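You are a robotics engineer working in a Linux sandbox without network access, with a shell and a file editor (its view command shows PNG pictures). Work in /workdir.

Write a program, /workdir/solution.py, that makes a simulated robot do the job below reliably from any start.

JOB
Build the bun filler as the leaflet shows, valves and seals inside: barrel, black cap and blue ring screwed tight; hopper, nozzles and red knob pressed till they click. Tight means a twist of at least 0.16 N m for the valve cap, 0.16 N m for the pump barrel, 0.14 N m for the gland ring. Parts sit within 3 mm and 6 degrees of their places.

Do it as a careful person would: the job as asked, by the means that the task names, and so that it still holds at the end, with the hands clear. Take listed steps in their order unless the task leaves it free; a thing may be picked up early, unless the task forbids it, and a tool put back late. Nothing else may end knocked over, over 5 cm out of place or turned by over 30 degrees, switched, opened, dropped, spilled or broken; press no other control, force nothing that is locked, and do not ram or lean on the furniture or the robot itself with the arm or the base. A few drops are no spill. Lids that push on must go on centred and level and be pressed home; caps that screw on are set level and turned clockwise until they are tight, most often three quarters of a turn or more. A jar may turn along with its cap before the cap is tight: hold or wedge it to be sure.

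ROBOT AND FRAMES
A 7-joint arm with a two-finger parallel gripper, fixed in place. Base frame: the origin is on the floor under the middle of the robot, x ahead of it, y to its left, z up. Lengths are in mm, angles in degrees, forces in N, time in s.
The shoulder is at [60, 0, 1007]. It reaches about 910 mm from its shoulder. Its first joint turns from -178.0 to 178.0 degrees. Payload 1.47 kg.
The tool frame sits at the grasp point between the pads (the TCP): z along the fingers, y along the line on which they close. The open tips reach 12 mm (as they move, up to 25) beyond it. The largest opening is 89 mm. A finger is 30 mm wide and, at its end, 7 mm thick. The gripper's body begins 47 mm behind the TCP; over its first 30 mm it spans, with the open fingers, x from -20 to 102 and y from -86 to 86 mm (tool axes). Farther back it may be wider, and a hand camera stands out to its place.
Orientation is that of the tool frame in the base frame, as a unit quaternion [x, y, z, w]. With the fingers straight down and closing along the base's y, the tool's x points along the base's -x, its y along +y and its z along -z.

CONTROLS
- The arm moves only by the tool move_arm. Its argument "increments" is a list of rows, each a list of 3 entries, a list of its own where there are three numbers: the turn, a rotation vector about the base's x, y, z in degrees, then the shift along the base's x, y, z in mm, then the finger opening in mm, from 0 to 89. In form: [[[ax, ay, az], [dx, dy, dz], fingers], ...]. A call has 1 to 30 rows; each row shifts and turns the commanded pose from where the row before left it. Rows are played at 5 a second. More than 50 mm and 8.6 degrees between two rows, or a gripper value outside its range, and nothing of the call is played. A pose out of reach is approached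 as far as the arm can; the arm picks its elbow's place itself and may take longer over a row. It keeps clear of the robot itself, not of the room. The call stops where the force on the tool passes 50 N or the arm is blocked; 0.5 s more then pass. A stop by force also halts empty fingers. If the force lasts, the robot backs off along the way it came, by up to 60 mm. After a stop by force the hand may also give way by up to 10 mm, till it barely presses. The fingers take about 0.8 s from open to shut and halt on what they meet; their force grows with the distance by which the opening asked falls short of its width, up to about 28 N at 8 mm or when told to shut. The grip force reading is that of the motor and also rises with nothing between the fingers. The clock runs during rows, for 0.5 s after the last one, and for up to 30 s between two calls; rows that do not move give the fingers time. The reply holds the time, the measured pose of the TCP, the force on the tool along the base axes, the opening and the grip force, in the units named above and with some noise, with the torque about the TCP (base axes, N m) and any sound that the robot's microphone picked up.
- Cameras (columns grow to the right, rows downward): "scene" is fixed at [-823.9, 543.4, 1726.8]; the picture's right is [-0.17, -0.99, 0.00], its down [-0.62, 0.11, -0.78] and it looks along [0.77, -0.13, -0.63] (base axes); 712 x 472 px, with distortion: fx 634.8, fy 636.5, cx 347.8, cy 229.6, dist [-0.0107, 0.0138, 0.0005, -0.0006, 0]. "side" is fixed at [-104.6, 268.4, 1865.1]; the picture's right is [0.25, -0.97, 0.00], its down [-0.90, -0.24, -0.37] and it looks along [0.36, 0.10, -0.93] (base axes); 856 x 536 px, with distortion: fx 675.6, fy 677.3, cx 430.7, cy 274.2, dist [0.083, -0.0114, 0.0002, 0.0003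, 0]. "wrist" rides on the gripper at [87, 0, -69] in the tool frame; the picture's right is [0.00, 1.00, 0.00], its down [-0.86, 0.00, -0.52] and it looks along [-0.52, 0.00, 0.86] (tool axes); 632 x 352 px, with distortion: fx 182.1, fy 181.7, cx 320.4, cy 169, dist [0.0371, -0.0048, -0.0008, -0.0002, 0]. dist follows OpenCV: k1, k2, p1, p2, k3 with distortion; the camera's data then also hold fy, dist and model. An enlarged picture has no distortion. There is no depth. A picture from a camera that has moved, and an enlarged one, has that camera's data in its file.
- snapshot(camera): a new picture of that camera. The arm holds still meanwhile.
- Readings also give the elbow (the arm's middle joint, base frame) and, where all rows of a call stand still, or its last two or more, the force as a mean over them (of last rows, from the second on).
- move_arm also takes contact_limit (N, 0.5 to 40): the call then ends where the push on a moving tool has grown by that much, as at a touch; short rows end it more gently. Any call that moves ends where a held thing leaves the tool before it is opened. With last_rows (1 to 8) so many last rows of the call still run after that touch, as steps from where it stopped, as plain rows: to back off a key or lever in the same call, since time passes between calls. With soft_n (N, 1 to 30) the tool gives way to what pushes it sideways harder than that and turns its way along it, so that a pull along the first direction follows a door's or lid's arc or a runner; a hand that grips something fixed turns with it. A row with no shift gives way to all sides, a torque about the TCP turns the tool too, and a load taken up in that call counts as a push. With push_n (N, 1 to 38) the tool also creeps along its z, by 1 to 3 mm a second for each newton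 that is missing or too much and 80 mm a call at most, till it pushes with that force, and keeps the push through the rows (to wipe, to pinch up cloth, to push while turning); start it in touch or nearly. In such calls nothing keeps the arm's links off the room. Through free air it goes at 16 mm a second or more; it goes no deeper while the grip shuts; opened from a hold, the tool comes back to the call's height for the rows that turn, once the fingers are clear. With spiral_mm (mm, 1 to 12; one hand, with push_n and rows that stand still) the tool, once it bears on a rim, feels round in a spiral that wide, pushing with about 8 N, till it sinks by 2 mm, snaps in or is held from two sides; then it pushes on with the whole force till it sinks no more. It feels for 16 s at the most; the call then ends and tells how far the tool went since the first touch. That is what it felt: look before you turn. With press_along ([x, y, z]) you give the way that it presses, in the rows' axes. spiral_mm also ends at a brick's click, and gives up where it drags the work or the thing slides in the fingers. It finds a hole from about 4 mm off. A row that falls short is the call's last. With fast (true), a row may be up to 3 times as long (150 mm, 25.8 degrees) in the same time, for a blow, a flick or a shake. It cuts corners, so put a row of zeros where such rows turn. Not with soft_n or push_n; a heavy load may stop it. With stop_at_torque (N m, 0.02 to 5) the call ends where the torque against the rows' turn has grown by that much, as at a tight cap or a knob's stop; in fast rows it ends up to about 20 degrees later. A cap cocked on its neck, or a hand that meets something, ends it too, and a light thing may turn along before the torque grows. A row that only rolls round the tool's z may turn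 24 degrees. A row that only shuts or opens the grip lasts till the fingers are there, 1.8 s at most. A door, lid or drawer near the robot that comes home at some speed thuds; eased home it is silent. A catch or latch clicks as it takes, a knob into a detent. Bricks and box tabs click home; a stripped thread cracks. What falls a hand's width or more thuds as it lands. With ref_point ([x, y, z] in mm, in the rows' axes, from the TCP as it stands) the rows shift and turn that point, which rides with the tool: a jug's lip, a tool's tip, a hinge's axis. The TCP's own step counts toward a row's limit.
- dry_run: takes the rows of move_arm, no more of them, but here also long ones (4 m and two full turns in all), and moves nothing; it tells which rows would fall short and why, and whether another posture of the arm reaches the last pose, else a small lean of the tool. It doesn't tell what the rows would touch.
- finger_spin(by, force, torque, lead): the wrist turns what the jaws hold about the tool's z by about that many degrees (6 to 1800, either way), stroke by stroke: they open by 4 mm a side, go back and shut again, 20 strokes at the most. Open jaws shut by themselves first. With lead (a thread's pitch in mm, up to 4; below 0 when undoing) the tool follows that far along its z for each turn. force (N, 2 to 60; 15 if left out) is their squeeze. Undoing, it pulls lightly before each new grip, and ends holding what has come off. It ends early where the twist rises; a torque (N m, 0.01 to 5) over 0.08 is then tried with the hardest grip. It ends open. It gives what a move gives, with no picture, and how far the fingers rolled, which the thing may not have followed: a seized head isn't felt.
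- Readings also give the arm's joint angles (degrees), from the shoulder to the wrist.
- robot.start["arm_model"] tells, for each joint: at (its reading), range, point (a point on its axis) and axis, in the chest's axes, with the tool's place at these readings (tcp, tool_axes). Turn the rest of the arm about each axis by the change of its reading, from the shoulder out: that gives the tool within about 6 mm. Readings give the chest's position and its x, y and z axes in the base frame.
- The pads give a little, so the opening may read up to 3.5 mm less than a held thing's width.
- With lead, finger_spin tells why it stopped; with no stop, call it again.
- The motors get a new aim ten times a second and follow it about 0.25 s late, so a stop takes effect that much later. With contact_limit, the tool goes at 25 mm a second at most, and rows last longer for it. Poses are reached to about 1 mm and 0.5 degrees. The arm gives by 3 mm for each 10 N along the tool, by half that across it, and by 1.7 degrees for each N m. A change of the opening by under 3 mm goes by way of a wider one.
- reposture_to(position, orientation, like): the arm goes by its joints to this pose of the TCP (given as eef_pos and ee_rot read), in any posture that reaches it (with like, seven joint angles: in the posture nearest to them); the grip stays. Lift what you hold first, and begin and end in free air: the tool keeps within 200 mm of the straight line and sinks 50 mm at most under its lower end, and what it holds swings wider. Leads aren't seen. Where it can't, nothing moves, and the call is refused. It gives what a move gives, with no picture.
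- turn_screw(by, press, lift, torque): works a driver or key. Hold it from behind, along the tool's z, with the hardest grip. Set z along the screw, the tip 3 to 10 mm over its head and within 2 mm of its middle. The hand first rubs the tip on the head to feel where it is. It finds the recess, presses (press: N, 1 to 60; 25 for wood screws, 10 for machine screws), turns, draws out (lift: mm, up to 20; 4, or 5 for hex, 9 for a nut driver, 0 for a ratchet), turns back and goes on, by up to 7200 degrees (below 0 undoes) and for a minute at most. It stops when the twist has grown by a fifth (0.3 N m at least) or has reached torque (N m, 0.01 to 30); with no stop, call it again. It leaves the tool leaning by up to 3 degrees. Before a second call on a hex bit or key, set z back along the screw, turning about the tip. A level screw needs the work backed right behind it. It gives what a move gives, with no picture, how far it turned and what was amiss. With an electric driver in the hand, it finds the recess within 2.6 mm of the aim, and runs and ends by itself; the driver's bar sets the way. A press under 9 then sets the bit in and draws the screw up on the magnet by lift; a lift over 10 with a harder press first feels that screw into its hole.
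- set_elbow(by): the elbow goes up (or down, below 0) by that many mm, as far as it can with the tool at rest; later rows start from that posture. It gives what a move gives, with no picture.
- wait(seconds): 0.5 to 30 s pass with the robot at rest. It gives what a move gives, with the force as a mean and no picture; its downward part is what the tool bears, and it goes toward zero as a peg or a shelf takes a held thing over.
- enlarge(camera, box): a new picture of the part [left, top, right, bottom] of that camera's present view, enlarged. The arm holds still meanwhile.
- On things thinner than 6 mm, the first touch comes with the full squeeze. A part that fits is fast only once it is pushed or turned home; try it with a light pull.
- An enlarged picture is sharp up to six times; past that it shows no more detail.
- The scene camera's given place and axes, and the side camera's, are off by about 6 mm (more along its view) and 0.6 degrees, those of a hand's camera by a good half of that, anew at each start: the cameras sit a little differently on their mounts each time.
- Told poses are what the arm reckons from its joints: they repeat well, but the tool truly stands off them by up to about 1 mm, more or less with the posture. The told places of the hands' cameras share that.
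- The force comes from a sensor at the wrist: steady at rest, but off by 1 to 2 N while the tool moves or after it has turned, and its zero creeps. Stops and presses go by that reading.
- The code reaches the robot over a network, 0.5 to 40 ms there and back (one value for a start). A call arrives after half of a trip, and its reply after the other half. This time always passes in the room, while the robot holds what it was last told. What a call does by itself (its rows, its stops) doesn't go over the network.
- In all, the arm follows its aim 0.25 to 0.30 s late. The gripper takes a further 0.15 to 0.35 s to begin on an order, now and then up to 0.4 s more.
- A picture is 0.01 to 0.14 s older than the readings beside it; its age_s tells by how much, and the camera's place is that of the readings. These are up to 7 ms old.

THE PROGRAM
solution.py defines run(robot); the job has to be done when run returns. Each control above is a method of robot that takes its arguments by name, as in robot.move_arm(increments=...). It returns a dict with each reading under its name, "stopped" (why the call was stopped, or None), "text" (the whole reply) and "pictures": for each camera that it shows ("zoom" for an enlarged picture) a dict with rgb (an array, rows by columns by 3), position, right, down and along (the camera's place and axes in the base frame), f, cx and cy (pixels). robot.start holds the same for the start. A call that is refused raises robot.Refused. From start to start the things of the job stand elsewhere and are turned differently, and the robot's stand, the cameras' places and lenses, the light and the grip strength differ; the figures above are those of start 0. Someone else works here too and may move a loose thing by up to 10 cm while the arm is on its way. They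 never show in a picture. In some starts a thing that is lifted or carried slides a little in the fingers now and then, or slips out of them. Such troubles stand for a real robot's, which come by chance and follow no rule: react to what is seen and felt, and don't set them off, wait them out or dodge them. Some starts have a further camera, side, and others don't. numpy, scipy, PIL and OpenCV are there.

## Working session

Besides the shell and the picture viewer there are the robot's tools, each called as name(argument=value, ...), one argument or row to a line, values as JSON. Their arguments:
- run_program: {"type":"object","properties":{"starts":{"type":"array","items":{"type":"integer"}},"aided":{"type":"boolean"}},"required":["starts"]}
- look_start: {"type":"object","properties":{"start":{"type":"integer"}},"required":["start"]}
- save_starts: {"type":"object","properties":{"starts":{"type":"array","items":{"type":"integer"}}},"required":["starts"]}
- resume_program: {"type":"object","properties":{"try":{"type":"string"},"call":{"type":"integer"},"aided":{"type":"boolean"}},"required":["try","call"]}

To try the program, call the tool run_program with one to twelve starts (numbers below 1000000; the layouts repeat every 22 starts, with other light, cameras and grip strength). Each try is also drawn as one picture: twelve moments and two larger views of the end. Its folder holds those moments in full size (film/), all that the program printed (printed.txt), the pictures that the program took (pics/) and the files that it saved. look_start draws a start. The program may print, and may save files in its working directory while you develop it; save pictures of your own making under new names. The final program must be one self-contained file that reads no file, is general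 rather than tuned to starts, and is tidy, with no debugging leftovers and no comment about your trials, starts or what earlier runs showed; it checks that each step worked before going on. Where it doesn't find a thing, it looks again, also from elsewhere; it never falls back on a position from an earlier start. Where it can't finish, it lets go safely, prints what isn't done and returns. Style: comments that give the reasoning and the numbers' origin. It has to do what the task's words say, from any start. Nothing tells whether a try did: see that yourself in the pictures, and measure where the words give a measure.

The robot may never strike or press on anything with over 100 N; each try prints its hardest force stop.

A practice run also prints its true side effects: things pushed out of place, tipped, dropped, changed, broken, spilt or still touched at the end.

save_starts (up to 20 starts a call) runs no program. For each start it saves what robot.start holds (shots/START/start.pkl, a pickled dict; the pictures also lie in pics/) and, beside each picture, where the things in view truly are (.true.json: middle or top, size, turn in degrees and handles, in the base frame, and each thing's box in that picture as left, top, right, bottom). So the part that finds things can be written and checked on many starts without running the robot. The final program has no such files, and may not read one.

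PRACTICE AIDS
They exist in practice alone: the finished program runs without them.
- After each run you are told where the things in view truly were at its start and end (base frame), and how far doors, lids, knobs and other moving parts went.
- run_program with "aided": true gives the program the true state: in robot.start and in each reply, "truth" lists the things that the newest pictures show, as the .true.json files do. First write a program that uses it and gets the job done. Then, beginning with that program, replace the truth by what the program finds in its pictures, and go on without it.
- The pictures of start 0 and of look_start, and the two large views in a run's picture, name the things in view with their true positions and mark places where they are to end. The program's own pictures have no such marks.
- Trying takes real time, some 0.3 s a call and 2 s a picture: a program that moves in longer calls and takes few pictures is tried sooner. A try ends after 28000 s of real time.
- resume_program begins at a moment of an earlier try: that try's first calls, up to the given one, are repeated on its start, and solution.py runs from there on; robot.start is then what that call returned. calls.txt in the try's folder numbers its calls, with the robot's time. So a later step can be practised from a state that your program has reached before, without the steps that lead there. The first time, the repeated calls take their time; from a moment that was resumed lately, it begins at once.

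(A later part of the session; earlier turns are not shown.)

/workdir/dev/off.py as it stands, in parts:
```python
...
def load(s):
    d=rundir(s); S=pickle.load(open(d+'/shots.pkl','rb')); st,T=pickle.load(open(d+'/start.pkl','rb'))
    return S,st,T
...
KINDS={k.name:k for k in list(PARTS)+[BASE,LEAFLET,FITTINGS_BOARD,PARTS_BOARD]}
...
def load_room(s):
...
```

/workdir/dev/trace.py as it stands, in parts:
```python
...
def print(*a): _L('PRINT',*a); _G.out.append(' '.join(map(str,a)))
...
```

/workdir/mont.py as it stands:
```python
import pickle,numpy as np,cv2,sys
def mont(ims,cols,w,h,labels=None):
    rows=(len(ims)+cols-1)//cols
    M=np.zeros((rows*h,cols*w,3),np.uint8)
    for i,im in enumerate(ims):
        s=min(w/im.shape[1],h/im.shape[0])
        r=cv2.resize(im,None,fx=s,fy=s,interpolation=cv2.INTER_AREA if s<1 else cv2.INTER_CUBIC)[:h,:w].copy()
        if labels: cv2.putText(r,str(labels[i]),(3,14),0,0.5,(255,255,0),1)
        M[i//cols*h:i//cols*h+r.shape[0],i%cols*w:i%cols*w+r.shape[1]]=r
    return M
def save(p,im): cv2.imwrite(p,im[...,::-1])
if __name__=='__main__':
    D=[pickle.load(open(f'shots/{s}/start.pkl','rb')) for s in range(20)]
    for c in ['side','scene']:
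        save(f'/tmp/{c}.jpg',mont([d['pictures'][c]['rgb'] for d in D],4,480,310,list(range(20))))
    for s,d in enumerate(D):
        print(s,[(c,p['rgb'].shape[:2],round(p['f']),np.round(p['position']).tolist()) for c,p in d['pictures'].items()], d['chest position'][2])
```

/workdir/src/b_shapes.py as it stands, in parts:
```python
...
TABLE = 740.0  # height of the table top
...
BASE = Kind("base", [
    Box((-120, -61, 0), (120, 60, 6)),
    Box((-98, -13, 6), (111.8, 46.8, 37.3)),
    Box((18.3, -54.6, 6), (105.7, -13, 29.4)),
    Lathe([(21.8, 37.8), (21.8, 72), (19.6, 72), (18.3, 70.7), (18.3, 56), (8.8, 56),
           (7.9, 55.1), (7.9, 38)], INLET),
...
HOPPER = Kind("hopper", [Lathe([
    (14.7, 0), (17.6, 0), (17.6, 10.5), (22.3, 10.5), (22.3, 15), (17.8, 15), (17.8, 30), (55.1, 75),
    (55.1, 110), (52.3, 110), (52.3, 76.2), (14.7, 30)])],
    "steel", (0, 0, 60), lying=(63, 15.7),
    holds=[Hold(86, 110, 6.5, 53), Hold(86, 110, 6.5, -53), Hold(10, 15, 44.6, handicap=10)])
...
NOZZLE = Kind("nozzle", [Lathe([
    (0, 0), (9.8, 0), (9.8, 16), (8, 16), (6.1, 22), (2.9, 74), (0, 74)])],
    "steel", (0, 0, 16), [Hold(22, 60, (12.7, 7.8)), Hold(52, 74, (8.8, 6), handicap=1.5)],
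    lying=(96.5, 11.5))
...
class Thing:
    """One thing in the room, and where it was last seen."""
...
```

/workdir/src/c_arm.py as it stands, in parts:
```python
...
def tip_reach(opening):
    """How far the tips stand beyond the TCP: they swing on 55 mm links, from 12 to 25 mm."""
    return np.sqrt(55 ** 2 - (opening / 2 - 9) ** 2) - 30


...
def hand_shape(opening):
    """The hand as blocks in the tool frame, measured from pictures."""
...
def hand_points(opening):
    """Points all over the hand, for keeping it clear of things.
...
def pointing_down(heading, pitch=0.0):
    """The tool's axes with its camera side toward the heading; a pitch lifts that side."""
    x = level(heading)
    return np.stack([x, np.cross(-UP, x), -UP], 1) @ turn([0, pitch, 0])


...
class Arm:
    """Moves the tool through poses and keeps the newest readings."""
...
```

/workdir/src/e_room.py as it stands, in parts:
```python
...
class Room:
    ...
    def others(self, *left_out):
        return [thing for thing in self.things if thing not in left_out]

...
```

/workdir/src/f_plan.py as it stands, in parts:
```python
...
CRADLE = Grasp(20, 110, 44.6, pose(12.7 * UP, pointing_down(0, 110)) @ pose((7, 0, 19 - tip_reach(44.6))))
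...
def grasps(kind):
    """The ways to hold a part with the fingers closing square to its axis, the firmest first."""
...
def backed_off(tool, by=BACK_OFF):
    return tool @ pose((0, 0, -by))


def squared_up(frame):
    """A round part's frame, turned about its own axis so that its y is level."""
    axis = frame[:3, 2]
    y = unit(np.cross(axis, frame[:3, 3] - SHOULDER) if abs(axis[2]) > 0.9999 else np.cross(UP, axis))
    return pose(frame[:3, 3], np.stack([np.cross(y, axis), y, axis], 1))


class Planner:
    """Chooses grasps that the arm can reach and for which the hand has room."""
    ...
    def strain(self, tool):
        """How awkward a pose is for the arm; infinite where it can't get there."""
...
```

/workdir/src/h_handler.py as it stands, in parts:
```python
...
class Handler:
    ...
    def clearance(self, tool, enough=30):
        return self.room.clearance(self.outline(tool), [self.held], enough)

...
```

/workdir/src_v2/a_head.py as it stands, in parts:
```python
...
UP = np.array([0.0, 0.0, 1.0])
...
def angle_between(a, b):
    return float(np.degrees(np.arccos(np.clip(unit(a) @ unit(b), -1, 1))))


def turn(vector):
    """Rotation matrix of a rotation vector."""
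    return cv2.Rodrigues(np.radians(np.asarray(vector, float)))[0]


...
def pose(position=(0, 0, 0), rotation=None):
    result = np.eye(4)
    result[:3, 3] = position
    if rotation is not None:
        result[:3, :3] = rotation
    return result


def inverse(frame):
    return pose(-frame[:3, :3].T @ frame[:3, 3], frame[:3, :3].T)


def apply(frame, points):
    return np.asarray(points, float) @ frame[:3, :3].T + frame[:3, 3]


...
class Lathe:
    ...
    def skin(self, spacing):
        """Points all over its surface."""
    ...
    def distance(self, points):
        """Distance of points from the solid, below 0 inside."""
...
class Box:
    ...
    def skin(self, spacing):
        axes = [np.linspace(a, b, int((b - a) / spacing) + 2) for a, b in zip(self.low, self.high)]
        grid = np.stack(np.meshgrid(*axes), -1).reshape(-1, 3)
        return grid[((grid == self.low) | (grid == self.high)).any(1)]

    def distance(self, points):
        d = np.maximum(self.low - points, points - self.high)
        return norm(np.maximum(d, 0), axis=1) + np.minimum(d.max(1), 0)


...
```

```bash
cd /workdir && grep -n "states" -B2 -A12 dev/trace.py | head -70; cat > /tmp/t.py <<'E'
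exec(open('/workdir/dev/off.py').read())
for g in grasps(NOZZLE):
    if g.pitch>=30:
        tips=apply(g.frame,np.array([[-16,0,tip_reach(g.width)],[16,0,tip_reach(g.width)]]))
        print(g.pitch,round(g.cost,1),round(g.width,1),tips[:,[0,2]].round(1).tolist())
E
python /tmp/t.py | head -70
```

```text
73-_do0=Builder.do; _STATES={}
74-def _do(s,step):
75:    _L('==== STEP',STEPS.index(step),step.name); _STATES[STEPS.index(step)]=_state(s); _pickle.dump((_STATES,_FITS),open('states.pkl','wb')); r=_do0(s,step)
76-    if r: _L('  DONE',STEPS.index(step),_r(_G.mis))
77-    return r
78-Builder.do=_do
79-_mis0=Builder.misfit
80-def _mis(s,*a): _G.mis=_mis0(s,*a); return _G.mis
81-Builder.misfit=_mis
82-_init0=Handler.__init__
83-def _init(s,robot): _G.b=s; _init0(s,robot)
84-Handler.__init__=_init
85-_run0=run
86-RESUME=None; LAST=None; ONLY=None; MAXREAL=4200
87-def run(robot):
--
90-        if RESUME:
91-            K={k.name:k for k in list(PARTS)+[BASE,LEAFLET,FITTINGS_BOARD,PARTS_BOARD]}; f=lambda L:[Thing(K[n],F) for n,F in L]
92:            st=_pickle.load(open(f'/workdir/runs/{RESUME[0]}/states.pkl','rb'))[0][RESUME[1]]
93-            spy.start=dict(robot.wait(seconds=0.5)); spy.start.update(st['start'],pictures={'wrist':st['lens']}); b=Builder(spy); r=b.room; _G.n=st['n']+1
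94-            r.table=st['table']; r.base=Thing(BASE,st['base']); r.furniture=f(st['furniture']); r.loose=f(st['loose']); b.arm.caught=st['caught']; b.mount[:]=st['mount']; b.offset=st['offset']; b.arm.opening=st['opening']; b.surveys=1
95-            for step in STEPS[:RESUME[1]]: r.base.kind=r.base.kind.plus(step.kind,step.port,step.seat)
96-            for step in STEPS[RESUME[1]:LAST]:
97-                if not b.do(step): break
98-        else:
99-            if LAST is not None: del STEPS[LAST:]
100-            if ONLY: STEPS[:]=[STEPS[i] for i in ONLY]
101-            _run0(spy)
102-    except Exception: _L('CRASH',_tb.format_exc()); _G.out.append('CRASH '+_tb.format_exc()[-300:])
103:    _pickle.dump((_STATES,_FITS),open('states.pkl','wb')); _G.picf.close()
104-    _L('END real %.0f cpu %.0f rss %d'%(_time.time()-t0,_time.process_time(),__import__('resource').getrusage(0).ru_maxrss/1024)); _bi.print(len(_G.out),'lines;',' '.join(_G.out[-1:])[-300:])
30 3.1 12.2 [[-5.5, 22.0], [22.2, 38.0]]
30 3.2 11.7 [[-7.7, 25.0], [20.0, 41.0]]
40 4.1 12.2 [[-4.5, 22.0], [20.0, 42.6]]
40 4.1 11.7 [[-4.5, 25.0], [20.0, 45.6]]
30 4.4 9.8 [[-5.5, 41.0], [22.2, 57.0]]
30 4.8 8.2 [[-7.7, 52.0], [20.0, 68.0]]
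50 5.0 12.4 [[-0.6, 22.0], [20.0, 46.5]]
50 5.2 12.0 [[-4.1, 22.0], [16.5, 46.5]]
50 5.2 12.0 [[-0.6, 25.0], [20.0, 49.5]]
50 5.3 11.5 [[-4.1, 25.0], [16.5, 49.5]]
50 5.5 11.3 [[-8.6, 22.0], [12.0, 46.5]]
50 5.6 10.8 [[-8.6, 25.0], [12.0, 49.5]]
30 5.6 7.8 [[-7.7, 55.0], [20.0, 71.0]]
40 5.6 9.7 [[-4.9, 41.0], [19.6, 61.6]]
50 5.7 11.0 [[-10.3, 22.0], [10.3, 46.5]]
50 5.7 10.7 [[-10.3, 25.0], [10.3, 49.5]]
40 5.9 8.3 [[-4.5, 52.0], [20.0, 72.6]]
60 6.0 12.0 [[4.0, 22.0], [20.0, 49.7]]
60 6.2 11.7 [[4.0, 25.0], [20.0, 52.7]]
60 6.2 11.9 [[-3.2, 22.0], [12.8, 49.7]]
60 6.3 11.7 [[-4.0, 22.0], [12.0, 49.7]]
60 6.3 11.5 [[-3.2, 25.0], [12.8, 52.7]]
60 6.3 11.3 [[-4.0, 25.0], [12.0, 52.7]]
50 6.6 9.8 [[-0.6, 41.0], [20.0, 65.5]]
40 6.6 7.9 [[-4.5, 55.0], [20.0, 75.6]]
68 6.8 12.4 [[0.0, 22.0], [12.0, 51.7]]
50 6.9 9.5 [[-4.1, 41.0], [16.5, 65.5]]
68 6.9 11.5 [[8.0, 25.0], [20.0, 54.7]]
68 6.9 12.0 [[0.0, 25.0], [12.0, 54.7]]
68 7.0 11.9 [[-2.4, 22.0], [9.6, 51.7]]
50 7.0 8.1 [[-4.1, 52.0], [16.5, 76.5]]
60 7.0 10.5 [[-8.0, 25.0], [8.0, 52.7]]
68 7.1 11.5 [[-2.4, 25.0], [9.6, 54.7]]
50 7.3 10.5 [[-13.6, 22.0], [7.0, 46.5]]
68 7.4 11.0 [[-5.0, 22.0], [7.0, 51.7]]
50 7.4 10.2 [[-13.6, 25.0], [7.0, 49.5]]
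68 7.4 10.7 [[-5.0, 25.0], [7.0, 54.7]]
50 7.5 8.1 [[-0.6, 55.0], [20.0, 79.5]]
60 7.6 10.7 [[-9.0, 22.0], [7.0, 49.7]]
50 7.8 8.8 [[-8.6, 41.0], [12.0, 65.5]]
60 7.8 9.5 [[-3.2, 41.0], [12.8, 68.7]]
50 7.8 7.7 [[-4.1, 55.0], [16.5, 79.5]]
60 8.0 10.2 [[-9.0, 25.0], [7.0, 52.7]]
60 8.0 9.3 [[-4.0, 41.0], [12.0, 68.7]]
50 8.1 7.4 [[-8.6, 52.0], [12.0, 76.5]]
60 8.1 8.0 [[-3.2, 52.0], [12.8, 79.7]]
68 8.1 10.3 [[-6.0, 25.0], [6.0, 54.7]]
68 8.2 9.8 [[0.0, 41.0], [12.0, 70.7]]
60 8.3 7.8 [[-4.0, 52.0], [12.0, 79.7]]
68 8.7 8.5 [[0.0, 52.0], [12.0, 81.7]]
50 8.7 7.2 [[-10.3, 52.0], [10.3, 76.5]]
50 8.7 7.1 [[-8.6, 55.0], [12.0, 79.5]]
68 8.9 9.3 [[-2.4, 41.0], [9.6, 70.7]]
60 8.9 10.2 [[-11.3, 22.0], [4.7, 49.7]]
68 8.9 8.0 [[-2.4, 52.0], [9.6, 81.7]]
60 9.0 7.6 [[-3.2, 55.0], [12.8, 82.7]]
68 9.0 10.3 [[-7.3, 22.0], [4.7, 51.7]]
90 9.0 12.4 [[0.0, 22.0], [0.0, 54.0]]
90 9.1 12.0 [[0.0, 25.0], [0.0, 57.0]]
68 9.2 8.1 [[0.0, 55.0], [12.0, 84.7]]
60 9.2 7.4 [[-4.0, 55.0], [12.0, 82.7]]
68 9.4 9.8 [[-7.3, 25.0], [4.7, 54.7]]
68 9.8 7.6 [[-2.4, 55.0], [9.6, 84.7]]
50 9.8 7.1 [[-0.6, 63.0], [20.0, 87.5]]
68 10.4 7.2 [[-5.0, 52.0], [7.0, 81.7]]
90 10.4 9.8 [[0.0, 41.0], [0.0, 73.0]]
90 10.8 8.5 [[0.0, 52.0], [0.0, 84.0]]
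110 11.1 12.5 [[12.0, 25.0], [1.1, 55.1]]
110 11.3 12.4 [[8.8, 25.0], [-2.2, 55.1]]
90 11.3 8.1 [[0.0, 55.0], [0.0, 87.0]]
```

```bash
cd /workdir && grep -n "def resting" -A8 src/*.py; python - <<'E'
import json,glob
for s in (0,6,10,11,12,13,15):
    seen=set()
    for f in glob.glob(f'shots/{s}/pics/*.true.json')+glob.glob(f'shots/{s}/*.true.json'):
        d=json.load(open(f))
        d=d if isinstance(d,list) else d.get('things',d)
        for t in d:
            txt=json.dumps({k:v for k,v in t.items() if k!='box'})
            if ('tilt' in txt or 'lies' in txt or 'up' in t) and txt not in seen:
                seen.add(txt); print(s,txt[:260])
E
```

```text
src/d_vision.py:256:def resting(kind, tilt, height, yaw):
src/d_vision.py-257-    """A pose on a level support at z = 0, with the kind's probe over the origin."""
src/d_vision.py-258-    rotation = turn(yaw * UP) @ turn([-tilt, 0, 0])
src/d_vision.py-259-    return pose(np.append(-(rotation @ kind.probe)[:2], height), rotation)
src/d_vision.py-260-
src/d_vision.py-261-
src/d_vision.py-262-class Search:
src/d_vision.py-263-    """Looks for further things in pictures, leaving out what known things account for."""
src/d_vision.py-264-
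0 {"name": "bun filler base", "centre": [334.0, 444.0, 776.0], "size": [240.0, 122.0, 72.0], "yaw": -57.0, "tilt": 0, "foot_top_z": [740.0, 812.0]}
0 {"name": "poppet valve", "centre": [625.0, 156.0, 766.0], "size": [15.0, 15.0, 36.0], "yaw": 89.0, "tilt": 0, "foot_top_z": [748.0, 784.0]}
0 {"name": "sealing ring", "centre": [-4.0, 577.0, 758.0], "size": [35.0, 35.0, 6.0], "yaw": -49.0, "tilt": 0, "foot_top_z": [755.0, 761.0]}
0 {"name": "poppet valve", "centre": [387.0, 76.0, 758.0], "size": [15.0, 15.0, 36.0], "yaw": -146.0, "tilt": 0, "foot_top_z": [740.0, 776.0]}
0 {"name": "sealing ring", "centre": [48.0, 516.0, 758.0], "size": [35.0, 35.0, 6.0], "yaw": -49.0, "tilt": 0, "foot_top_z": [755.0, 761.0]}
0 {"name": "pump piston", "centre": [594.0, 242.0, 810.0], "size": [29.0, 29.0, 125.0], "yaw": -43.0, "tilt": 0, "foot_top_z": [748.0, 873.0]}
0 {"name": "hopper lid", "centre": [127.0, 570.0, 764.0], "size": [114.0, 114.0, 33.0], "yaw": -49.0, "tilt": 0, "foot_top_z": [748.0, 781.0]}
0 {"name": "filling nozzle", "centre": [579.0, -26.0, 747.0], "size": [20.0, 19.0, 74.0], "yaw": 26.0, "tilt": 97, "foot_top_z": [730.0, 764.0]}
0 {"name": "filling nozzle", "centre": [270.0, 198.0, 777.0], "size": [20.0, 19.0, 74.0], "yaw": -51.0, "tilt": 0, "foot_top_z": [740.0, 814.0]}
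0 {"name": "valve cap", "centre": [611.0, 104.0, 763.0], "size": [33.0, 33.0, 30.0], "yaw": 12.0, "tilt": 0, "foot_top_z": [748.0, 778.0]}
0 {"name": "pump barrel", "centre": [255.0, 265.0, 785.0], "size": [43.0, 43.0, 90.0], "yaw": -64.0, "tilt": 0, "foot_top_z": [740.0, 830.0]}
0 {"name": "gland ring", "centre": [460.0, 67.0, 754.0], "size": [44.0, 44.0, 16.0], "yaw": 33.0, "tilt": 18, "foot_top_z": [738.0, 770.0]}
0 {"name": "plunger knob", "centre": [648.0, 436.0, 753.0], "size": [32.0, 32.0, 25.0], "yaw": 159.0, "tilt": 0, "foot_top_z": [740.0, 765.0]}
0 {"name": "custard hopper", "centre": [-53.0, 708.0, 795.0], "size": [112.0, 112.0, 110.0], "yaw": 56.0, "tilt": 0, "foot_top_z": [740.0, 850.0]}
0 {"name": "grey fittings board", "centre": [532.0, 190.0, 749.0], "size": [256.0, 266.0, 18.0], "yaw": -43.0, "tilt": 0, "foot_top_z": [740.0, 758.0]}
6 {"name": "bun filler base", "centre": [490.0, 376.0, 776.0], "size": [240.0, 122.0, 72.0], "yaw": 53.0, "tilt": 0, "foot_top_z": [740.0, 812.0]}
6 {"name": "poppet valve", "centre": [756.0, 307.0, 758.0], "size": [15.0, 15.0, 36.0], "yaw": -129.0, "tilt": 0, "foot_top_z": [740.0, 776.0]}
6 {"name": "sealing ring", "centre": [155.0, 568.0, 758.0], "size": [35.0, 35.0, 6.0], "yaw": -40.0, "tilt": 0, "foot_top_z": [755.0, 761.0]}
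6 {"name": "poppet valve", "centre": [363.0, 276.0, 758.0], "size": [15.0, 15.0, 36.0], "yaw": 60.0, "tilt": 0, "foot_top_z": [740.0, 776.0]}
6 {"name": "sealing ring", "centre": [216.0, 517.0, 758.0], "size": [35.0, 35.0, 6.0], "yaw": -40.0, "tilt": 0, "foot_top_z": [755.0, 761.0]}
6 {"name": "pump piston", "centre": [704.0, 240.0, 810.0], "size": [29.0, 29.0, 125.0], "yaw": -42.0, "tilt": 0, "foot_top_z": [748.0, 873.0]}
6 {"name": "hopper lid", "centre": [307.0, 671.0, 764.0], "size": [114.0, 114.0, 33.0], "yaw": 159.0, "tilt": 0, "foot_top_z": [748.0, 781.0]}
6 {"name": "filling nozzle", "centre": [711.0, 366.0, 777.0], "size": [20.0, 19.0, 74.0], "yaw": -100.0, "tilt": 0, "foot_top_z": [740.0, 814.0]}
6 {"name": "filling nozzle", "centre": [533.0, 186.0, 785.0], "size": [20.0, 19.0, 74.0], "yaw": 5.0, "tilt": 0, "foot_top_z": [748.0, 822.0]}
6 {"name": "valve cap", "centre": [476.0, 119.0, 756.0], "size": [33.0, 33.0, 30.0], "yaw": -38.0, "tilt": 90, "foot_top_z": [737.0, 776.0]}
6 {"name": "pump barrel", "centre": [661.0, 119.0, 793.0], "size": [43.0, 43.0, 90.0], "yaw": -173.0, "tilt": 0, "foot_top_z": [748.0, 838.0]}
6 {"name": "gland ring", "centre": [861.0, 138.0, 748.0], "size": [44.0, 44.0, 16.0], "yaw": 141.0, "tilt": 0, "foot_top_z": [740.0, 756.0]}
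6 {"name": "plunger knob", "centre": [742.0, 153.0, 760.0], "size": [32.0, 32.0, 25.0], "yaw": 99.0, "tilt": 0, "foot_top_z": [748.0, 773.0]}
6 {"name": "custard hopper", "centre": [129.0, 773.0, 780.0], "size": [112.0, 112.0, 110.0], "yaw": -120.0, "tilt": 63, "foot_top_z": [687.0, 874.0]}
6 {"name": "grey parts board", "centre": [239.0, 629.0, 749.0], "size": [256.0, 266.0, 18.0], "yaw": -40.0, "tilt": 0, "foot_top_z": [740.0, 758.0]}
10 {"name": "bun filler base", "centre": [349.0, 464.0, 776.0], "size": [240.0, 122.0, 72.0], "yaw": 144.0, "tilt": 0, "foot_top_z": [740.0, 812.0]}
10 {"name": "poppet valve", "centre": [622.0, 97.0, 747.0], "size": [15.0, 15.0, 36.0], "yaw": 52.0, "tilt": 94, "foot_top_z": [737.0, 757.0]}
10 {"name": "sealing ring", "centre": [40.0, 575.0, 758.0], "size": [35.0, 35.0, 6.0], "yaw": -44.0, "tilt": 0, "foot_top_z": [755.0, 761.0]}
10 {"name": "poppet valve", "centre": [500.0, 487.0, 758.0], "size": [15.0, 15.0, 36.0], "yaw": -96.0, "tilt": 0, "foot_top_z": [740.0, 776.0]}
10 {"name": "sealing ring", "centre": [97.0, 519.0, 758.0], "size": [35.0, 35.0, 6.0], "yaw": -44.0, "tilt": 0, "foot_top_z": [755.0, 761.0]}
10 {"name": "pump piston", "centre": [595.0, 305.0, 810.0], "size": [29.0, 29.0, 125.0], "yaw": -45.0, "tilt": 0, "foot_top_z": [748.0, 873.0]}
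10 {"name": "hopper lid", "centre": [171.0, 580.0, 764.0], "size": [114.0, 114.0, 33.0], "yaw": -44.0, "tilt": 0, "foot_top_z": [748.0, 781.0]}
10 {"name": "filling nozzle", "centre": [470.0, 363.0, 785.0], "size": [20.0, 19.0, 74.0], "yaw": -108.0, "tilt": 0, "foot_top_z": [748.0, 822.0]}
10 {"name": "filling nozzle", "centre": [377.0, 251.0, 785.0], "size": [20.0, 19.0, 74.0], "yaw": 20.0, "tilt": 0, "foot_top_z": [748.0, 822.0]}
10 {"name": "valve cap", "centre": [294.0, 339.0, 755.0], "size": [33.0, 33.0, 30.0], "yaw": 12.0, "tilt": 0, "foot_top_z": [740.0, 770.0]}
10 {"name": "pump barrel", "centre": [212.0, 364.0, 785.0], "size": [43.0, 43.0, 90.0], "yaw": -115.0, "tilt": 0, "foot_top_z": [740.0, 830.0]}
10 {"name": "gland ring", "centre": [512.0, 45.0, 748.0], "size": [44.0, 44.0, 16.0], "yaw": -5.0, "tilt": 0, "foot_top_z": [740.0, 756.0]}
10 {"name": "plunger knob", "centre": [700.0, 194.0, 753.0], "size": [32.0, 32.0, 25.0], "yaw": -59.0, "tilt": 0, "foot_top_z": [740.0, 765.0]}
10 {"name": "custard hopper", "centre": [92.0, 729.0, 803.0], "size": [112.0, 112.0, 110.0], "yaw": -160.0, "tilt": 0, "foot_top_z": [748.0, 858.0]}
10 {"name": "grey fittings board", "centre": [532.0, 256.0, 749.0], "size": [256.0, 266.0, 18.0], "yaw": -45.0, "tilt": 0, "foot_top_z": [740.0, 758.0]}
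10 {"name": "bun filler leaflet", "centre": [527.0, 700.0, 873.0], "size": [420.0, 193.0, 265.0], "yaw": -51.0, "tilt": 0, "foot_top_z": [740.0, 1005.0]}
11 {"name": "bun filler base", "centre": [440.0, 356.0, 776.0], "size": [240.0, 122.0, 72.0], "yaw": -52.0, "tilt": 0, "foot_top_z": [740.0, 812.0]}
11 {"name": "poppet valve", "centre": [233.0, 310.0, 758.0], "size": [15.0, 15.0, 36.0], "yaw": 141.0, "tilt": 0, "foot_top_z": [740.0, 776.0]}
11 {"name": "sealing ring", "centre": [134.0, 473.0, 758.0], "size": [35.0, 35.0, 6.0], "yaw": -38.0, "tilt": 0, "foot_top_z": [755.0, 761.0]}
11 {"name": "poppet valve", "centre": [545.0, 219.0, 766.0], "size": [15.0, 15.0, 36.0], "yaw": 139.0, "tilt": 0, "foot_top_z": [748.0, 784.0]}
11 {"name": "sealing ring", "centre": [197.0, 423.0, 758.0], "size": [35.0, 35.0, 6.0], "yaw": -38.0, "tilt": 0, "foot_top_z": [755.0, 761.0]}
11 {"name": "pump piston", "centre": [701.0, 199.0, 810.0], "size": [29.0, 29.0, 125.0], "yaw": -45.0, "tilt": 0, "foot_top_z": [748.0, 873.0]}
11 {"name": "hopper lid", "centre": [265.0, 491.0, 764.0], "size": [114.0, 114.0, 33.0], "yaw": -38.0, "tilt": 0, "foot_top_z": [748.0, 781.0]}
11 {"name": "filling nozzle", "centre": [610.0, 202.0, 785.0], "size": [20.0, 19.0, 74.0], "yaw": -126.0, "tilt": 0, "foot_top_z": [748.0, 822.0]}
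11 {"name": "filling nozzle", "centre": [345.0, 217.0, 777.0], "size": [20.0, 19.0, 74.0], "yaw": 136.0, "tilt": 0, "foot_top_z": [740.0, 814.0]}
11 {"name": "valve cap", "centre": [755.0, 95.0, 763.0], "size": [33.0, 33.0, 30.0], "yaw": 132.0, "tilt": 0, "foot_top_z": [748.0, 778.0]}
11 {"name": "pump barrel", "centre": [781.0, 327.0, 760.0], "size": [43.0, 43.0, 90.0], "yaw": -56.0, "tilt": 93, "foot_top_z": [728.0, 793.0]}
11 {"name": "gland ring", "centre": [751.0, -41.0, 748.0], "size": [44.0, 44.0, 16.0], "yaw": -102.0, "tilt": 0, "foot_top_z": [740.0, 756.0]}
11 {"name": "plunger knob", "centre": [541.0, 9.0, 753.0], "size": [32.0, 32.0, 25.0], "yaw": 177.0, "tilt": 0, "foot_top_z": [740.0, 765.0]}
11 {"name": "custard hopper", "centre": [163.0, 632.0, 803.0], "size": [112.0, 112.0, 110.0], "yaw": 69.0, "tilt": 0, "foot_top_z": [748.0, 858.0]}
12 {"name": "bun filler base", "centre": [381.0, 385.0, 776.0], "size": [240.0, 122.0, 72.0], "yaw": 140.0, "tilt": 0, "foot_top_z": [740.0, 812.0]}
12 {"name": "poppet valve", "centre": [694.0, 117.0, 766.0], "size": [15.0, 15.0, 36.0], "yaw": -80.0, "tilt": 0, "foot_top_z": [748.0, 784.0]}
12 {"name": "sealing ring", "centre": [71.0, 560.0, 758.0], "size": [35.0, 35.0, 6.0], "yaw": -41.0, "tilt": 0, "foot_top_z": [755.0, 761.0]}
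12 {"name": "poppet valve", "centre": [340.0, 260.0, 758.0], "size": [15.0, 15.0, 36.0], "yaw": -114.0, "tilt": 0, "foot_top_z": [740.0, 776.0]}
12 {"name": "sealing ring", "centre": [131.0, 507.0, 758.0], "size": [35.0, 35.0, 6.0], "yaw": -41.0, "tilt": 0, "foot_top_z": [755.0, 761.0]}
12 {"name": "pump piston", "centre": [666.0, 235.0, 810.0], "size": [29.0, 29.0, 125.0], "yaw": -45.0, "tilt": 0, "foot_top_z": [748.0, 873.0]}
12 {"name": "hopper lid", "centre": [216.0, 623.0, 764.0], "size": [114.0, 114.0, 33.0], "yaw": -23.0, "tilt": 0, "foot_top_z": [748.0, 781.0]}
12 {"name": "filling nozzle", "centre": [716.0, 151.0, 785.0], "size": [20.0, 19.0, 74.0], "yaw": 125.0, "tilt": 0, "foot_top_z": [748.0, 822.0]}
12 {"name": "filling nozzle", "centre": [600.0, 303.0, 785.0], "size": [20.0, 19.0, 74.0], "yaw": 55.0, "tilt": 0, "foot_top_z": [748.0, 822.0]}
12 {"name": "valve cap", "centre": [625.0, 120.0, 763.0], "size": [33.0, 33.0, 30.0], "yaw": 1.0, "tilt": 0, "foot_top_z": [748.0, 778.0]}
12 {"name": "pump barrel", "centre": [581.0, 440.0, 760.0], "size": [43.0, 43.0, 90.0], "yaw": 4.0, "tilt": 93, "foot_top_z": [729.0, 792.0]}
12 {"name": "gland ring", "centre": [681.0, -21.0, 748.0], "size": [44.0, 44.0, 16.0], "yaw": 129.0, "tilt": 0, "foot_top_z": [740.0, 756.0]}
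12 {"name": "plunger knob", "centre": [515.0, 70.0, 757.0], "size": [32.0, 32.0, 25.0], "yaw": 102.0, "tilt": 26, "foot_top_z": [736.0, 778.0]}
12 {"name": "custard hopper", "centre": [58.0, 774.0, 780.0], "size": [112.0, 112.0, 110.0], "yaw": 119.0, "tilt": 63, "foot_top_z": [706.0, 855.0]}
12 {"name": "grey fittings board", "centre": [602.0, 185.0, 749.0], "size": [256.0, 266.0, 18.0], "yaw": -45.0, "tilt": 0, "foot_top_z": [740.0, 758.0]}
12 {"name": "bun filler leaflet", "centre": [655.0, 584.0, 873.0], "size": [420.0, 193.0, 265.0], "yaw": -46.0, "tilt": 0, "foot_top_z": [740.0, 1005.0]}
13 {"name": "bun filler base", "centre": [408.0, 446.0, 776.0], "size": [240.0, 122.0, 72.0], "yaw": 53.0, "tilt": 0, "foot_top_z": [740.0, 812.0]}
13 {"name": "poppet valve", "centre": [653.0, 100.0, 758.0], "size": [15.0, 15.0, 36.0], "yaw": 119.0, "tilt": 0, "foot_top_z": [740.0, 776.0]}
13 {"name": "sealing ring", "centre": [99.0, 619.0, 758.0], "size": [35.0, 35.0, 6.0], "yaw": -32.0, "tilt": 0, "foot_top_z": [755.0, 761.0]}
13 {"name": "poppet valve", "centre": [578.0, 463.0, 766.0], "size": [15.0, 15.0, 36.0], "yaw": -121.0, "tilt": 0, "foot_top_z": [748.0, 784.0]}
13 {"name": "sealing ring", "centre": [167.0, 576.0, 758.0], "size": [35.0, 35.0, 6.0], "yaw": -32.0, "tilt": 0, "foot_top_z": [755.0, 761.0]}
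13 {"name": "pump piston", "centre": [631.0, 341.0, 810.0], "size": [29.0, 29.0, 125.0], "yaw": -45.0, "tilt": 0, "foot_top_z": [748.0, 873.0]}
13 {"name": "hopper lid", "centre": [272.0, 682.0, 764.0], "size": [114.0, 114.0, 33.0], "yaw": -36.0, "tilt": 0, "foot_top_z": [748.0, 781.0]}
13 {"name": "filling nozzle", "centre": [379.0, 210.0, 746.0], "size": [20.0, 19.0, 74.0], "yaw": -42.0, "tilt": 98, "foot_top_z": [732.0, 761.0]}
13 {"name": "filling nozzle", "centre": [673.0, 302.0, 785.0], "size": [20.0, 19.0, 74.0], "yaw": -67.0, "tilt": 0, "foot_top_z": [748.0, 822.0]}
13 {"name": "valve cap", "centre": [541.0, 93.0, 755.0], "size": [33.0, 33.0, 30.0], "yaw": -36.0, "tilt": 0, "foot_top_z": [740.0, 770.0]}
13 {"name": "pump barrel", "centre": [653.0, 220.0, 793.0], "size": [43.0, 43.0, 90.0], "yaw": -166.0, "tilt": 0, "foot_top_z": [748.0, 838.0]}
13 {"name": "gland ring", "centre": [576.0, 295.0, 756.0], "size": [44.0, 44.0, 16.0], "yaw": -48.0, "tilt": 0, "foot_top_z": [748.0, 764.0]}
13 {"name": "plunger knob", "centre": [580.0, 154.0, 760.0], "size": [32.0, 32.0, 25.0], "yaw": -110.0, "tilt": 0, "foot_top_z": [748.0, 773.0]}
13 {"name": "custard hopper", "centre": [110.0, 766.0, 803.0], "size": [112.0, 112.0, 110.0], "yaw": -69.0, "tilt": 0, "foot_top_z": [748.0, 858.0]}
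15 {"name": "bun filler base", "centre": [371.0, 434.0, 776.0], "size": [240.0, 122.0, 72.0], "yaw": -54.0, "tilt": 0, "foot_top_z": [740.0, 812.0]}
15 {"name": "poppet valve", "centre": [232.0, 388.0, 758.0], "size": [15.0, 15.0, 36.0], "yaw": 117.0, "tilt": 0, "foot_top_z": [740.0, 776.0]}
15 {"name": "sealing ring", "centre": [47.0, 583.0, 758.0], "size": [35.0, 35.0, 6.0], "yaw": -52.0, "tilt": 0, "foot_top_z": [755.0, 761.0]}
15 {"name": "poppet valve", "centre": [459.0, 233.0, 766.0], "size": [15.0, 15.0, 36.0], "yaw": -22.0, "tilt": 0, "foot_top_z": [748.0, 784.0]}
15 {"name": "sealing ring", "centre": [96.0, 519.0, 758.0], "size": [35.0, 35.0, 6.0], "yaw": -52.0, "tilt": 0, "foot_top_z": [755.0, 761.0]}
15 {"name": "pump piston", "centre": [631.0, 270.0, 810.0], "size": [29.0, 29.0, 125.0], "yaw": -45.0, "tilt": 0, "foot_top_z": [748.0, 873.0]}
15 {"name": "hopper lid", "centre": [193.0, 601.0, 764.0], "size": [114.0, 114.0, 33.0], "yaw": -99.0, "tilt": 0, "foot_top_z": [748.0, 781.0]}
15 {"name": "filling nozzle", "centre": [589.0, 111.0, 785.0], "size": [20.0, 19.0, 74.0], "yaw": 130.0, "tilt": 0, "foot_top_z": [748.0, 822.0]}
15 {"name": "filling nozzle", "centre": [672.0, 60.0, 747.0], "size": [20.0, 19.0, 74.0], "yaw": -153.0, "tilt": 96, "foot_top_z": [731.0, 764.0]}
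15 {"name": "valve cap", "centre": [488.0, 511.0, 755.0], "size": [33.0, 33.0, 30.0], "yaw": 9.0, "tilt": 0, "foot_top_z": [740.0, 770.0]}
15 {"name": "pump barrel", "centre": [393.0, 176.0, 785.0], "size": [43.0, 43.0, 90.0], "yaw": -118.0, "tilt": 0, "foot_top_z": [740.0, 830.0]}
15 {"name": "gland ring", "centre": [579.0, 207.0, 756.0], "size": [44.0, 44.0, 16.0], "yaw": 8.0, "tilt": 0, "foot_top_z": [748.0, 764.0]}
15 {"name": "plunger knob", "centre": [593.0, 422.0, 753.0], "size": [32.0, 32.0, 25.0], "yaw": -51.0, "tilt": 0, "foot_top_z": [740.0, 765.0]}
15 {"name": "custard hopper", "centre": [-12.0, 665.0, 803.0], "size": [112.0, 112.0, 110.0], "yaw": 121.0, "tilt": 0, "foot_top_z": [748.0, 858.0]}
15 {"name": "grey parts board", "centre": [141.0, 624.0, 749.0], "size": [256.0, 266.0, 18.0], "yaw": -52.0, "tilt": 0, "foot_top_z": [740.0, 758.0]}
```

```bash
cd /workdir && grep -E "inspect hopper|> aside|> to_seat|check_hold in|PRINT" runs/018_start12/log.txt | cut -c1-190 | head -6; grep -E "inspect hopper|> aside|> to_seat|check_hold in|PRINT" runs/018_start6/log.txt | cut -c1-210 | head -10; sed -n 66,72p dev/trace.py; cat > /tmp/t.py <<'E'
exec(open('/workdir/dev/off.py').read())
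def state(run,k,lay):
    st=pickle.load(open(f'/workdir/runs/{run}/states.pkl','rb'))[0][k]
    room,arm,r=load_room(44+lay); f=lambda L:[Thing(KINDS[n],F) for n,F in L]
    room.table=st['table']; room.base=Thing(BASE,st['base']); room.furniture=f(st['furniture']); room.loose=f(st['loose'])
    r.start=dict(r.start); r.start.update(st['start']); return room,Arm(r)
room,arm=state('018_start12',0,12); pl=Planner(arm,room)
part=[t for t in room.loose if t.kind is HOPPER][0]; print(part.foot,angle_between(part.axis,UP))
for roll in range(0,360,10):
    tool=squared_up(part.frame)@pose(rotation=turn(roll*UP))@CRADLE.frame
    if tool[2,2]<-.7:
        o=[]
        for op in (45,53):
            P=apply(tool,hand_points(op)); o.append([round(P[:,2].min()-TABLE,1)]+[(t.kind.name,round(d,1)) for t in room.others(part) for d in [min(s.distance(apply(inverse(t.frame),P)).min() for s in t.kind.solids)] if d<8])
        print(roll,o,pl.strain(tool),pl.strain(backed_off(tool)))
E
python /tmp/t.py; sed -n '/^def state/,/return room/p' /tmp/t.py >> dev/off.py
```

```text
  85  126.9   fit#9 inspect hopper pics [25, 27] score 0.64 moved [0.6, 0.3, 0.7] foot [81.4, 732.4, 753.5] tilt 62.8 ERR [-0.9, 1.4, -0.6] true tilt 63
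  85  126.9  > to_seat None cpu 1.2
  85  126.9  > aside None cpu 1.1
  85  126.9 PRINT At the hopper: the hand can't get at the hopper.
  93  133.2   fit#10 inspect hopper pics [29, 31] score 0.61 moved [0.0, -0.5, -0.7] foot [81.5, 731.9, 752.9] tilt 62.8 ERR [-0.9, 0.9, -1.3] true tilt 63
  93  133.2  > to_seat None cpu 0.4
  85  128.1   fit#9 inspect hopper pics [25, 27] score 0.60 moved [0.1, 0.1, 0.3] foot [176.5, 761.9, 755.4] tilt 62.7 ERR [0.4, -0.9, 1.4] true tilt 63
  85  128.1  > to_seat None cpu 1.2
  85  128.1  > aside p50 g[-9.2, 53.0, 126.1] c8.1 take [91.0, 737.0, 805.0, 65.0, -17.0, -11.0] o22 c1.2 put [64.0, 629.0, 866.0, -44.0, -35.0, -36.0] o22 c0.8 cpu 1.2
  98  159.4  > check_hold in hand [17.6, -0.9, 15.1] axis [-8.9, 0.5, -8.6] cpu 0.6
 115  175.4   fit#14 inspect hopper pics [31, 33] score 0.81 moved [0.1, -1.1, 0.1] foot [360.6, 519.6, 740.3] tilt 0.1 ERR [0.1, -1.4, 1.0] true tilt 0
 115  175.4  > to_seat p0 g[0.0, -53.0, 110.7] c0.0 take [55.0, 593.0, 851.0, -5.0, 0.0, 0.0] o22 c0.0 put [35.0, 506.0, 919.0, 6.0, 0.0, 0.0] o22 c0.1 cpu 0.2
 125  187.9  > check_hold in hand [0.0, 1.2, 0.9] axis [0.1, -0.3, -0.0] cpu 0.8
 128  192.8  > check_hold in hand [0.1, 1.3, 0.9] axis [0.1, -0.4, -0.0] cpu 0.8
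 157  215.8   fit#21 inspect hopper pics [39, 41] score 0.74 moved [0.6, 0.1, 0.2] foot [436.4, 333.4, 802.6] tilt 0.1 ERR [-0.1, -0.6, 1.3] true tilt 0
 165  220.7  > to_seat p0 g[0.0, 0.0, 41.9] c0.0 take [70.0, 715.0, 791.0, -0.0, 0.0, 0.0] o42 c0.0 put [42.0, 503.0, 948.0, 0.0, 0.0, 0.0] o42 c0.1 cpu 0.4
    p=_photo0(s,box); p.id=_G.npic; _G.npic+=1; z=_G.z
    _pickle.dump(dict(png=cv2.imencode('.jpg',z['rgb'],[cv2.IMWRITE_JPEG_QUALITY,96,cv2.IMWRITE_JPEG_SAMPLING_FACTOR,0x111111])[1],f=z['f'],cx=z['cx'],cy=z['cy'],told=p.told,w=s.arm.width,load=s.held and (s.held.kind.name,p.screens[1].frame),truth=_G.truth,ctx=list(_G.ctx)),_G.picf)
    return p
Handler.photograph=_photo
def _state(b): 
    f=lambda L:[(t.kind.name,t.frame) for t in L]
    return dict(table=b.room.table,base=b.room.base.frame,furniture=f(b.room.furniture),loose=f(b.room.loose),caught=b.arm.caught,mount=b.mount.copy(),offset=b.offset,lens=b.lens,opening=b.arm.opening,n=_G.n,start={k:v for k,v in b.robot.start.items() if k in('arm_model','chest position','chest axes')})
[ 80.93816161 732.23919032 752.79118004] 62.74469914509607
```

```bash
cd /workdir && sed -i 's/<-.7/<-.55/' /tmp/t.py && python /tmp/t.py | sed 's/np.float64//g'
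```

```text
[ 80.93816161 732.23919032 752.79118004] 62.74469914509607
0 [[(0.8), ('parts board', (2.0))], [(1.6), ('parts board', (2.1))]] 0.7132833820081359 0.730016986208427
10 [[(-3.5), ('parts board', (1.6))], [(-3.3), ('parts board', (-0.3))]] 0.6471100624060127 0.6587143021082545
20 [[(-7.1), ('parts board', (-0.3))], [(-7.6), ('parts board', (-0.8))]] 0.5951477455375754 0.6044900904077933
30 [[(-10.1), ('parts board', (-2.1))], [(-11.2), ('parts board', (-3.2))]] 0.5422216631114445 0.5503025478043309
330 [[(-10.1), ('parts board', (2.9))], [(-11.2), ('parts board', (2.9))]] inf inf
340 [[(-7.1), ('parts board', (4.8))], [(-7.6), ('parts board', (4.8))]] inf inf
350 [[(-3.5), ('parts board', (3.7))], [(-3.3), ('parts board', (2.8))]] inf inf
```

```bash
cd /workdir && cat > /tmp/t.py <<'E'
exec(open('/workdir/dev/off.py').read())
room,arm=state('018_start12',0,12); pl=Planner(arm,room)
part=[t for t in room.loose if t.kind is HOPPER][0]; part.frame[2,3]=754.1
for pitch in (90,95,100,105,110):
  for d in (7,10,13,16):
    g=pose(12.7 * UP, pointing_down(0, pitch)) @ pose((7.5, 0, d - tip_reach(44.6)))
    o=[]
    for op in (45,53):
        B=hand_shape(op); o.append([round(float(HOPPER.solids[0].distance(apply(g,b.skin(2))).min()),1) for b in (B[0],B[2],B[4],B[10],B[11],B[14],B[15])])
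    tool=squared_up(part.frame)@g
    P=apply(tool,hand_points(53))
    print(pitch,d,o[0],o[1][0],'room',round(room.clearance(P,[part]),1),round(pl.strain(tool),1),round(pl.strain(backed_off(tool)),1))
E
python /tmp/t.py
```

```text
90 7 [-0.3, 0.3, 11.0, 22.8, 45.8, 26.3, 49.3] 2.7 room 5.1 0.4 0.4
90 10 [-0.3, 0.2, 8.8, 20.5, 43.1, 23.3, 46.3] 2.8 room 2.4 0.4 0.4
90 13 [-0.3, 0.2, 6.7, 18.2, 40.4, 20.3, 43.3] 2.7 room 0.2 0.4 0.4
90 16 [-0.3, 0.2, 4.7, 15.9, 37.9, 17.3, 40.3] 2.8 room 0.9 0.4 0.4
95 7 [-0.4, 0.3, 13.1, 28.7, 52.9, 32.9, 54.9] 2.6 room 4.6 0.4 0.5
95 10 [-0.4, 0.2, 10.3, 26.2, 50.2, 29.9, 51.9] 2.6 room 2.1 0.4 0.5
95 13 [-0.4, 0.2, 7.6, 23.8, 47.6, 26.9, 48.9] 2.6 room 0.8 0.4 0.5
95 16 [-0.4, 0.2, 5.0, 21.3, 45.1, 23.9, 45.9] 2.6 room 1.2 0.4 0.5
100 7 [-0.8, 0.3, 13.2, 34.3, 60.1, 38.8, 60.9] 2.4 room 4.2 0.5 0.5
100 10 [-0.8, 0.2, 10.4, 31.7, 57.4, 35.9, 57.9] 2.3 room 1.8 0.5 0.5
100 13 [-0.8, 0.2, 7.7, 29.1, 54.8, 32.9, 54.9] 2.3 room 1.5 0.5 0.5
100 16 [-0.7, 0.2, 5.0, 26.5, 52.2, 30.0, 51.9] 2.3 room 1.4 0.5 0.5
105 7 [-1.0, 0.3, 13.3, 39.7, 67.2, 44.6, 67.3] 2.3 room 3.8 0.6 0.6
105 10 [-1.2, 0.2, 10.6, 37.0, 64.5, 41.6, 64.3] 1.9 room 2.0 0.6 0.6
105 13 [-1.2, 0.2, 7.8, 34.3, 61.7, 38.6, 61.3] 1.7 room 2.5 0.6 0.6
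105 16 [-1.2, 0.2, 5.1, 31.5, 59.0, 35.6, 58.3] 1.7 room 2.1 0.6 0.6
110 7 [-0.9, 0.3, 13.7, 41.7, 73.8, 50.9, 73.9] 2.5 room 3.5 0.7 0.7
110 10 [-1.2, 0.2, 10.9, 38.7, 71.0, 47.9, 70.9] 1.7 room 2.6 0.7 0.7
110 13 [-1.1, 0.2, 8.1, 35.7, 68.1, 44.9, 67.9] 1.2 room 2.9 0.7 0.7
110 16 [-1.2, 0.2, 5.4, 32.7, 65.3, 42.0, 64.9] 0.9 room 3.0 0.7 0.7
```

```bash
cd /workdir && n=$(grep -m1 "50 N" runs/018_start13/log.txt | awk '{print $1}'); ./L 018_start13 $((n-5)) $((n+1)) | cut -c1-230; grep -n "CRADLE\|\.lying" src/*.py dev/*.py | cut -c1-120
```

```text
393   fit#55 take nozzle pics [113] score 0.58 moved [-0.4,-0.9,-0.0] foot [416.2,249.5,752.9] tilt 96.8 ERR [-1.1,0.2,2.1] true tilt 97
394 m 12 cont=6 [390.9,213.6,772.0] F [0.0,-0.1,0.3] w 28.1 0.0
395 m 1 [391.1,213.6,772.2] F [-0.3,0.2,0.2] w 28.1 0.0
396 m 1 [392.2,213.4,773.4] F [0.2,0.1,-0.1] w 28.1 0.1
397 m 1 [391.0,213.5,772.1] F [0.0,0.0,-0.1] w 28.1 0.0
398 m 2 [392.5,214.1,776.4] F [-0.5,-0.5,1.0] w 0.0 22.2 !! stopped in row 2: the force on the tool passed its limit at 50 N (the readings are from after the stop); the c
398 PRINT At the second nozzle: the fingers closed to 0.0 mm,not on the nozzle.
src/b_shapes.py:32:        self.holds, self.squeeze, self.lying, self.support = holds, squeeze, lying, support
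src/e_room.py:86:            kind, *(kind.lying or (0, 0)), self.spots(10, **where) * [1, 1, 0] + TABLE * UP, 10, 1)
src/e_room.py:102:        fallen = [kind.lying] * bool(kind.lying) + [(180, kind.height)] * (kind is not SEAL)
src/f_plan.py:16:CRADLE = Grasp(20, 110, 44.6, pose(12.7 * UP, pointing_down(0, 110)) @ pose((7, 0, 19 - tip_reach(44.6)
src/f_plan.py:22:    ways = [CRADLE] * (kind is HOPPER)
src/f_plan.py:62:    by_flange = part.kind is HOPPER and grasp.width == CRADLE.width
src/f_plan.py:63:    return not by_flange or (grasp is CRADLE) == (part.axis[2] < 0.95)
src/f_plan.py:166:        if plan or not part.kind.lying:
src/f_plan.py:169:        goals = (shifted(resting(part.kind, *part.kind.lying, azimuth_of(spot - SHOULDER) + 90 + skew)
dev/test_reach.py:10:    for rest in [np.eye(4)]+[resting(kind,*kind.lying,y) for y in (0,90,270) if kind.lying and len(
```

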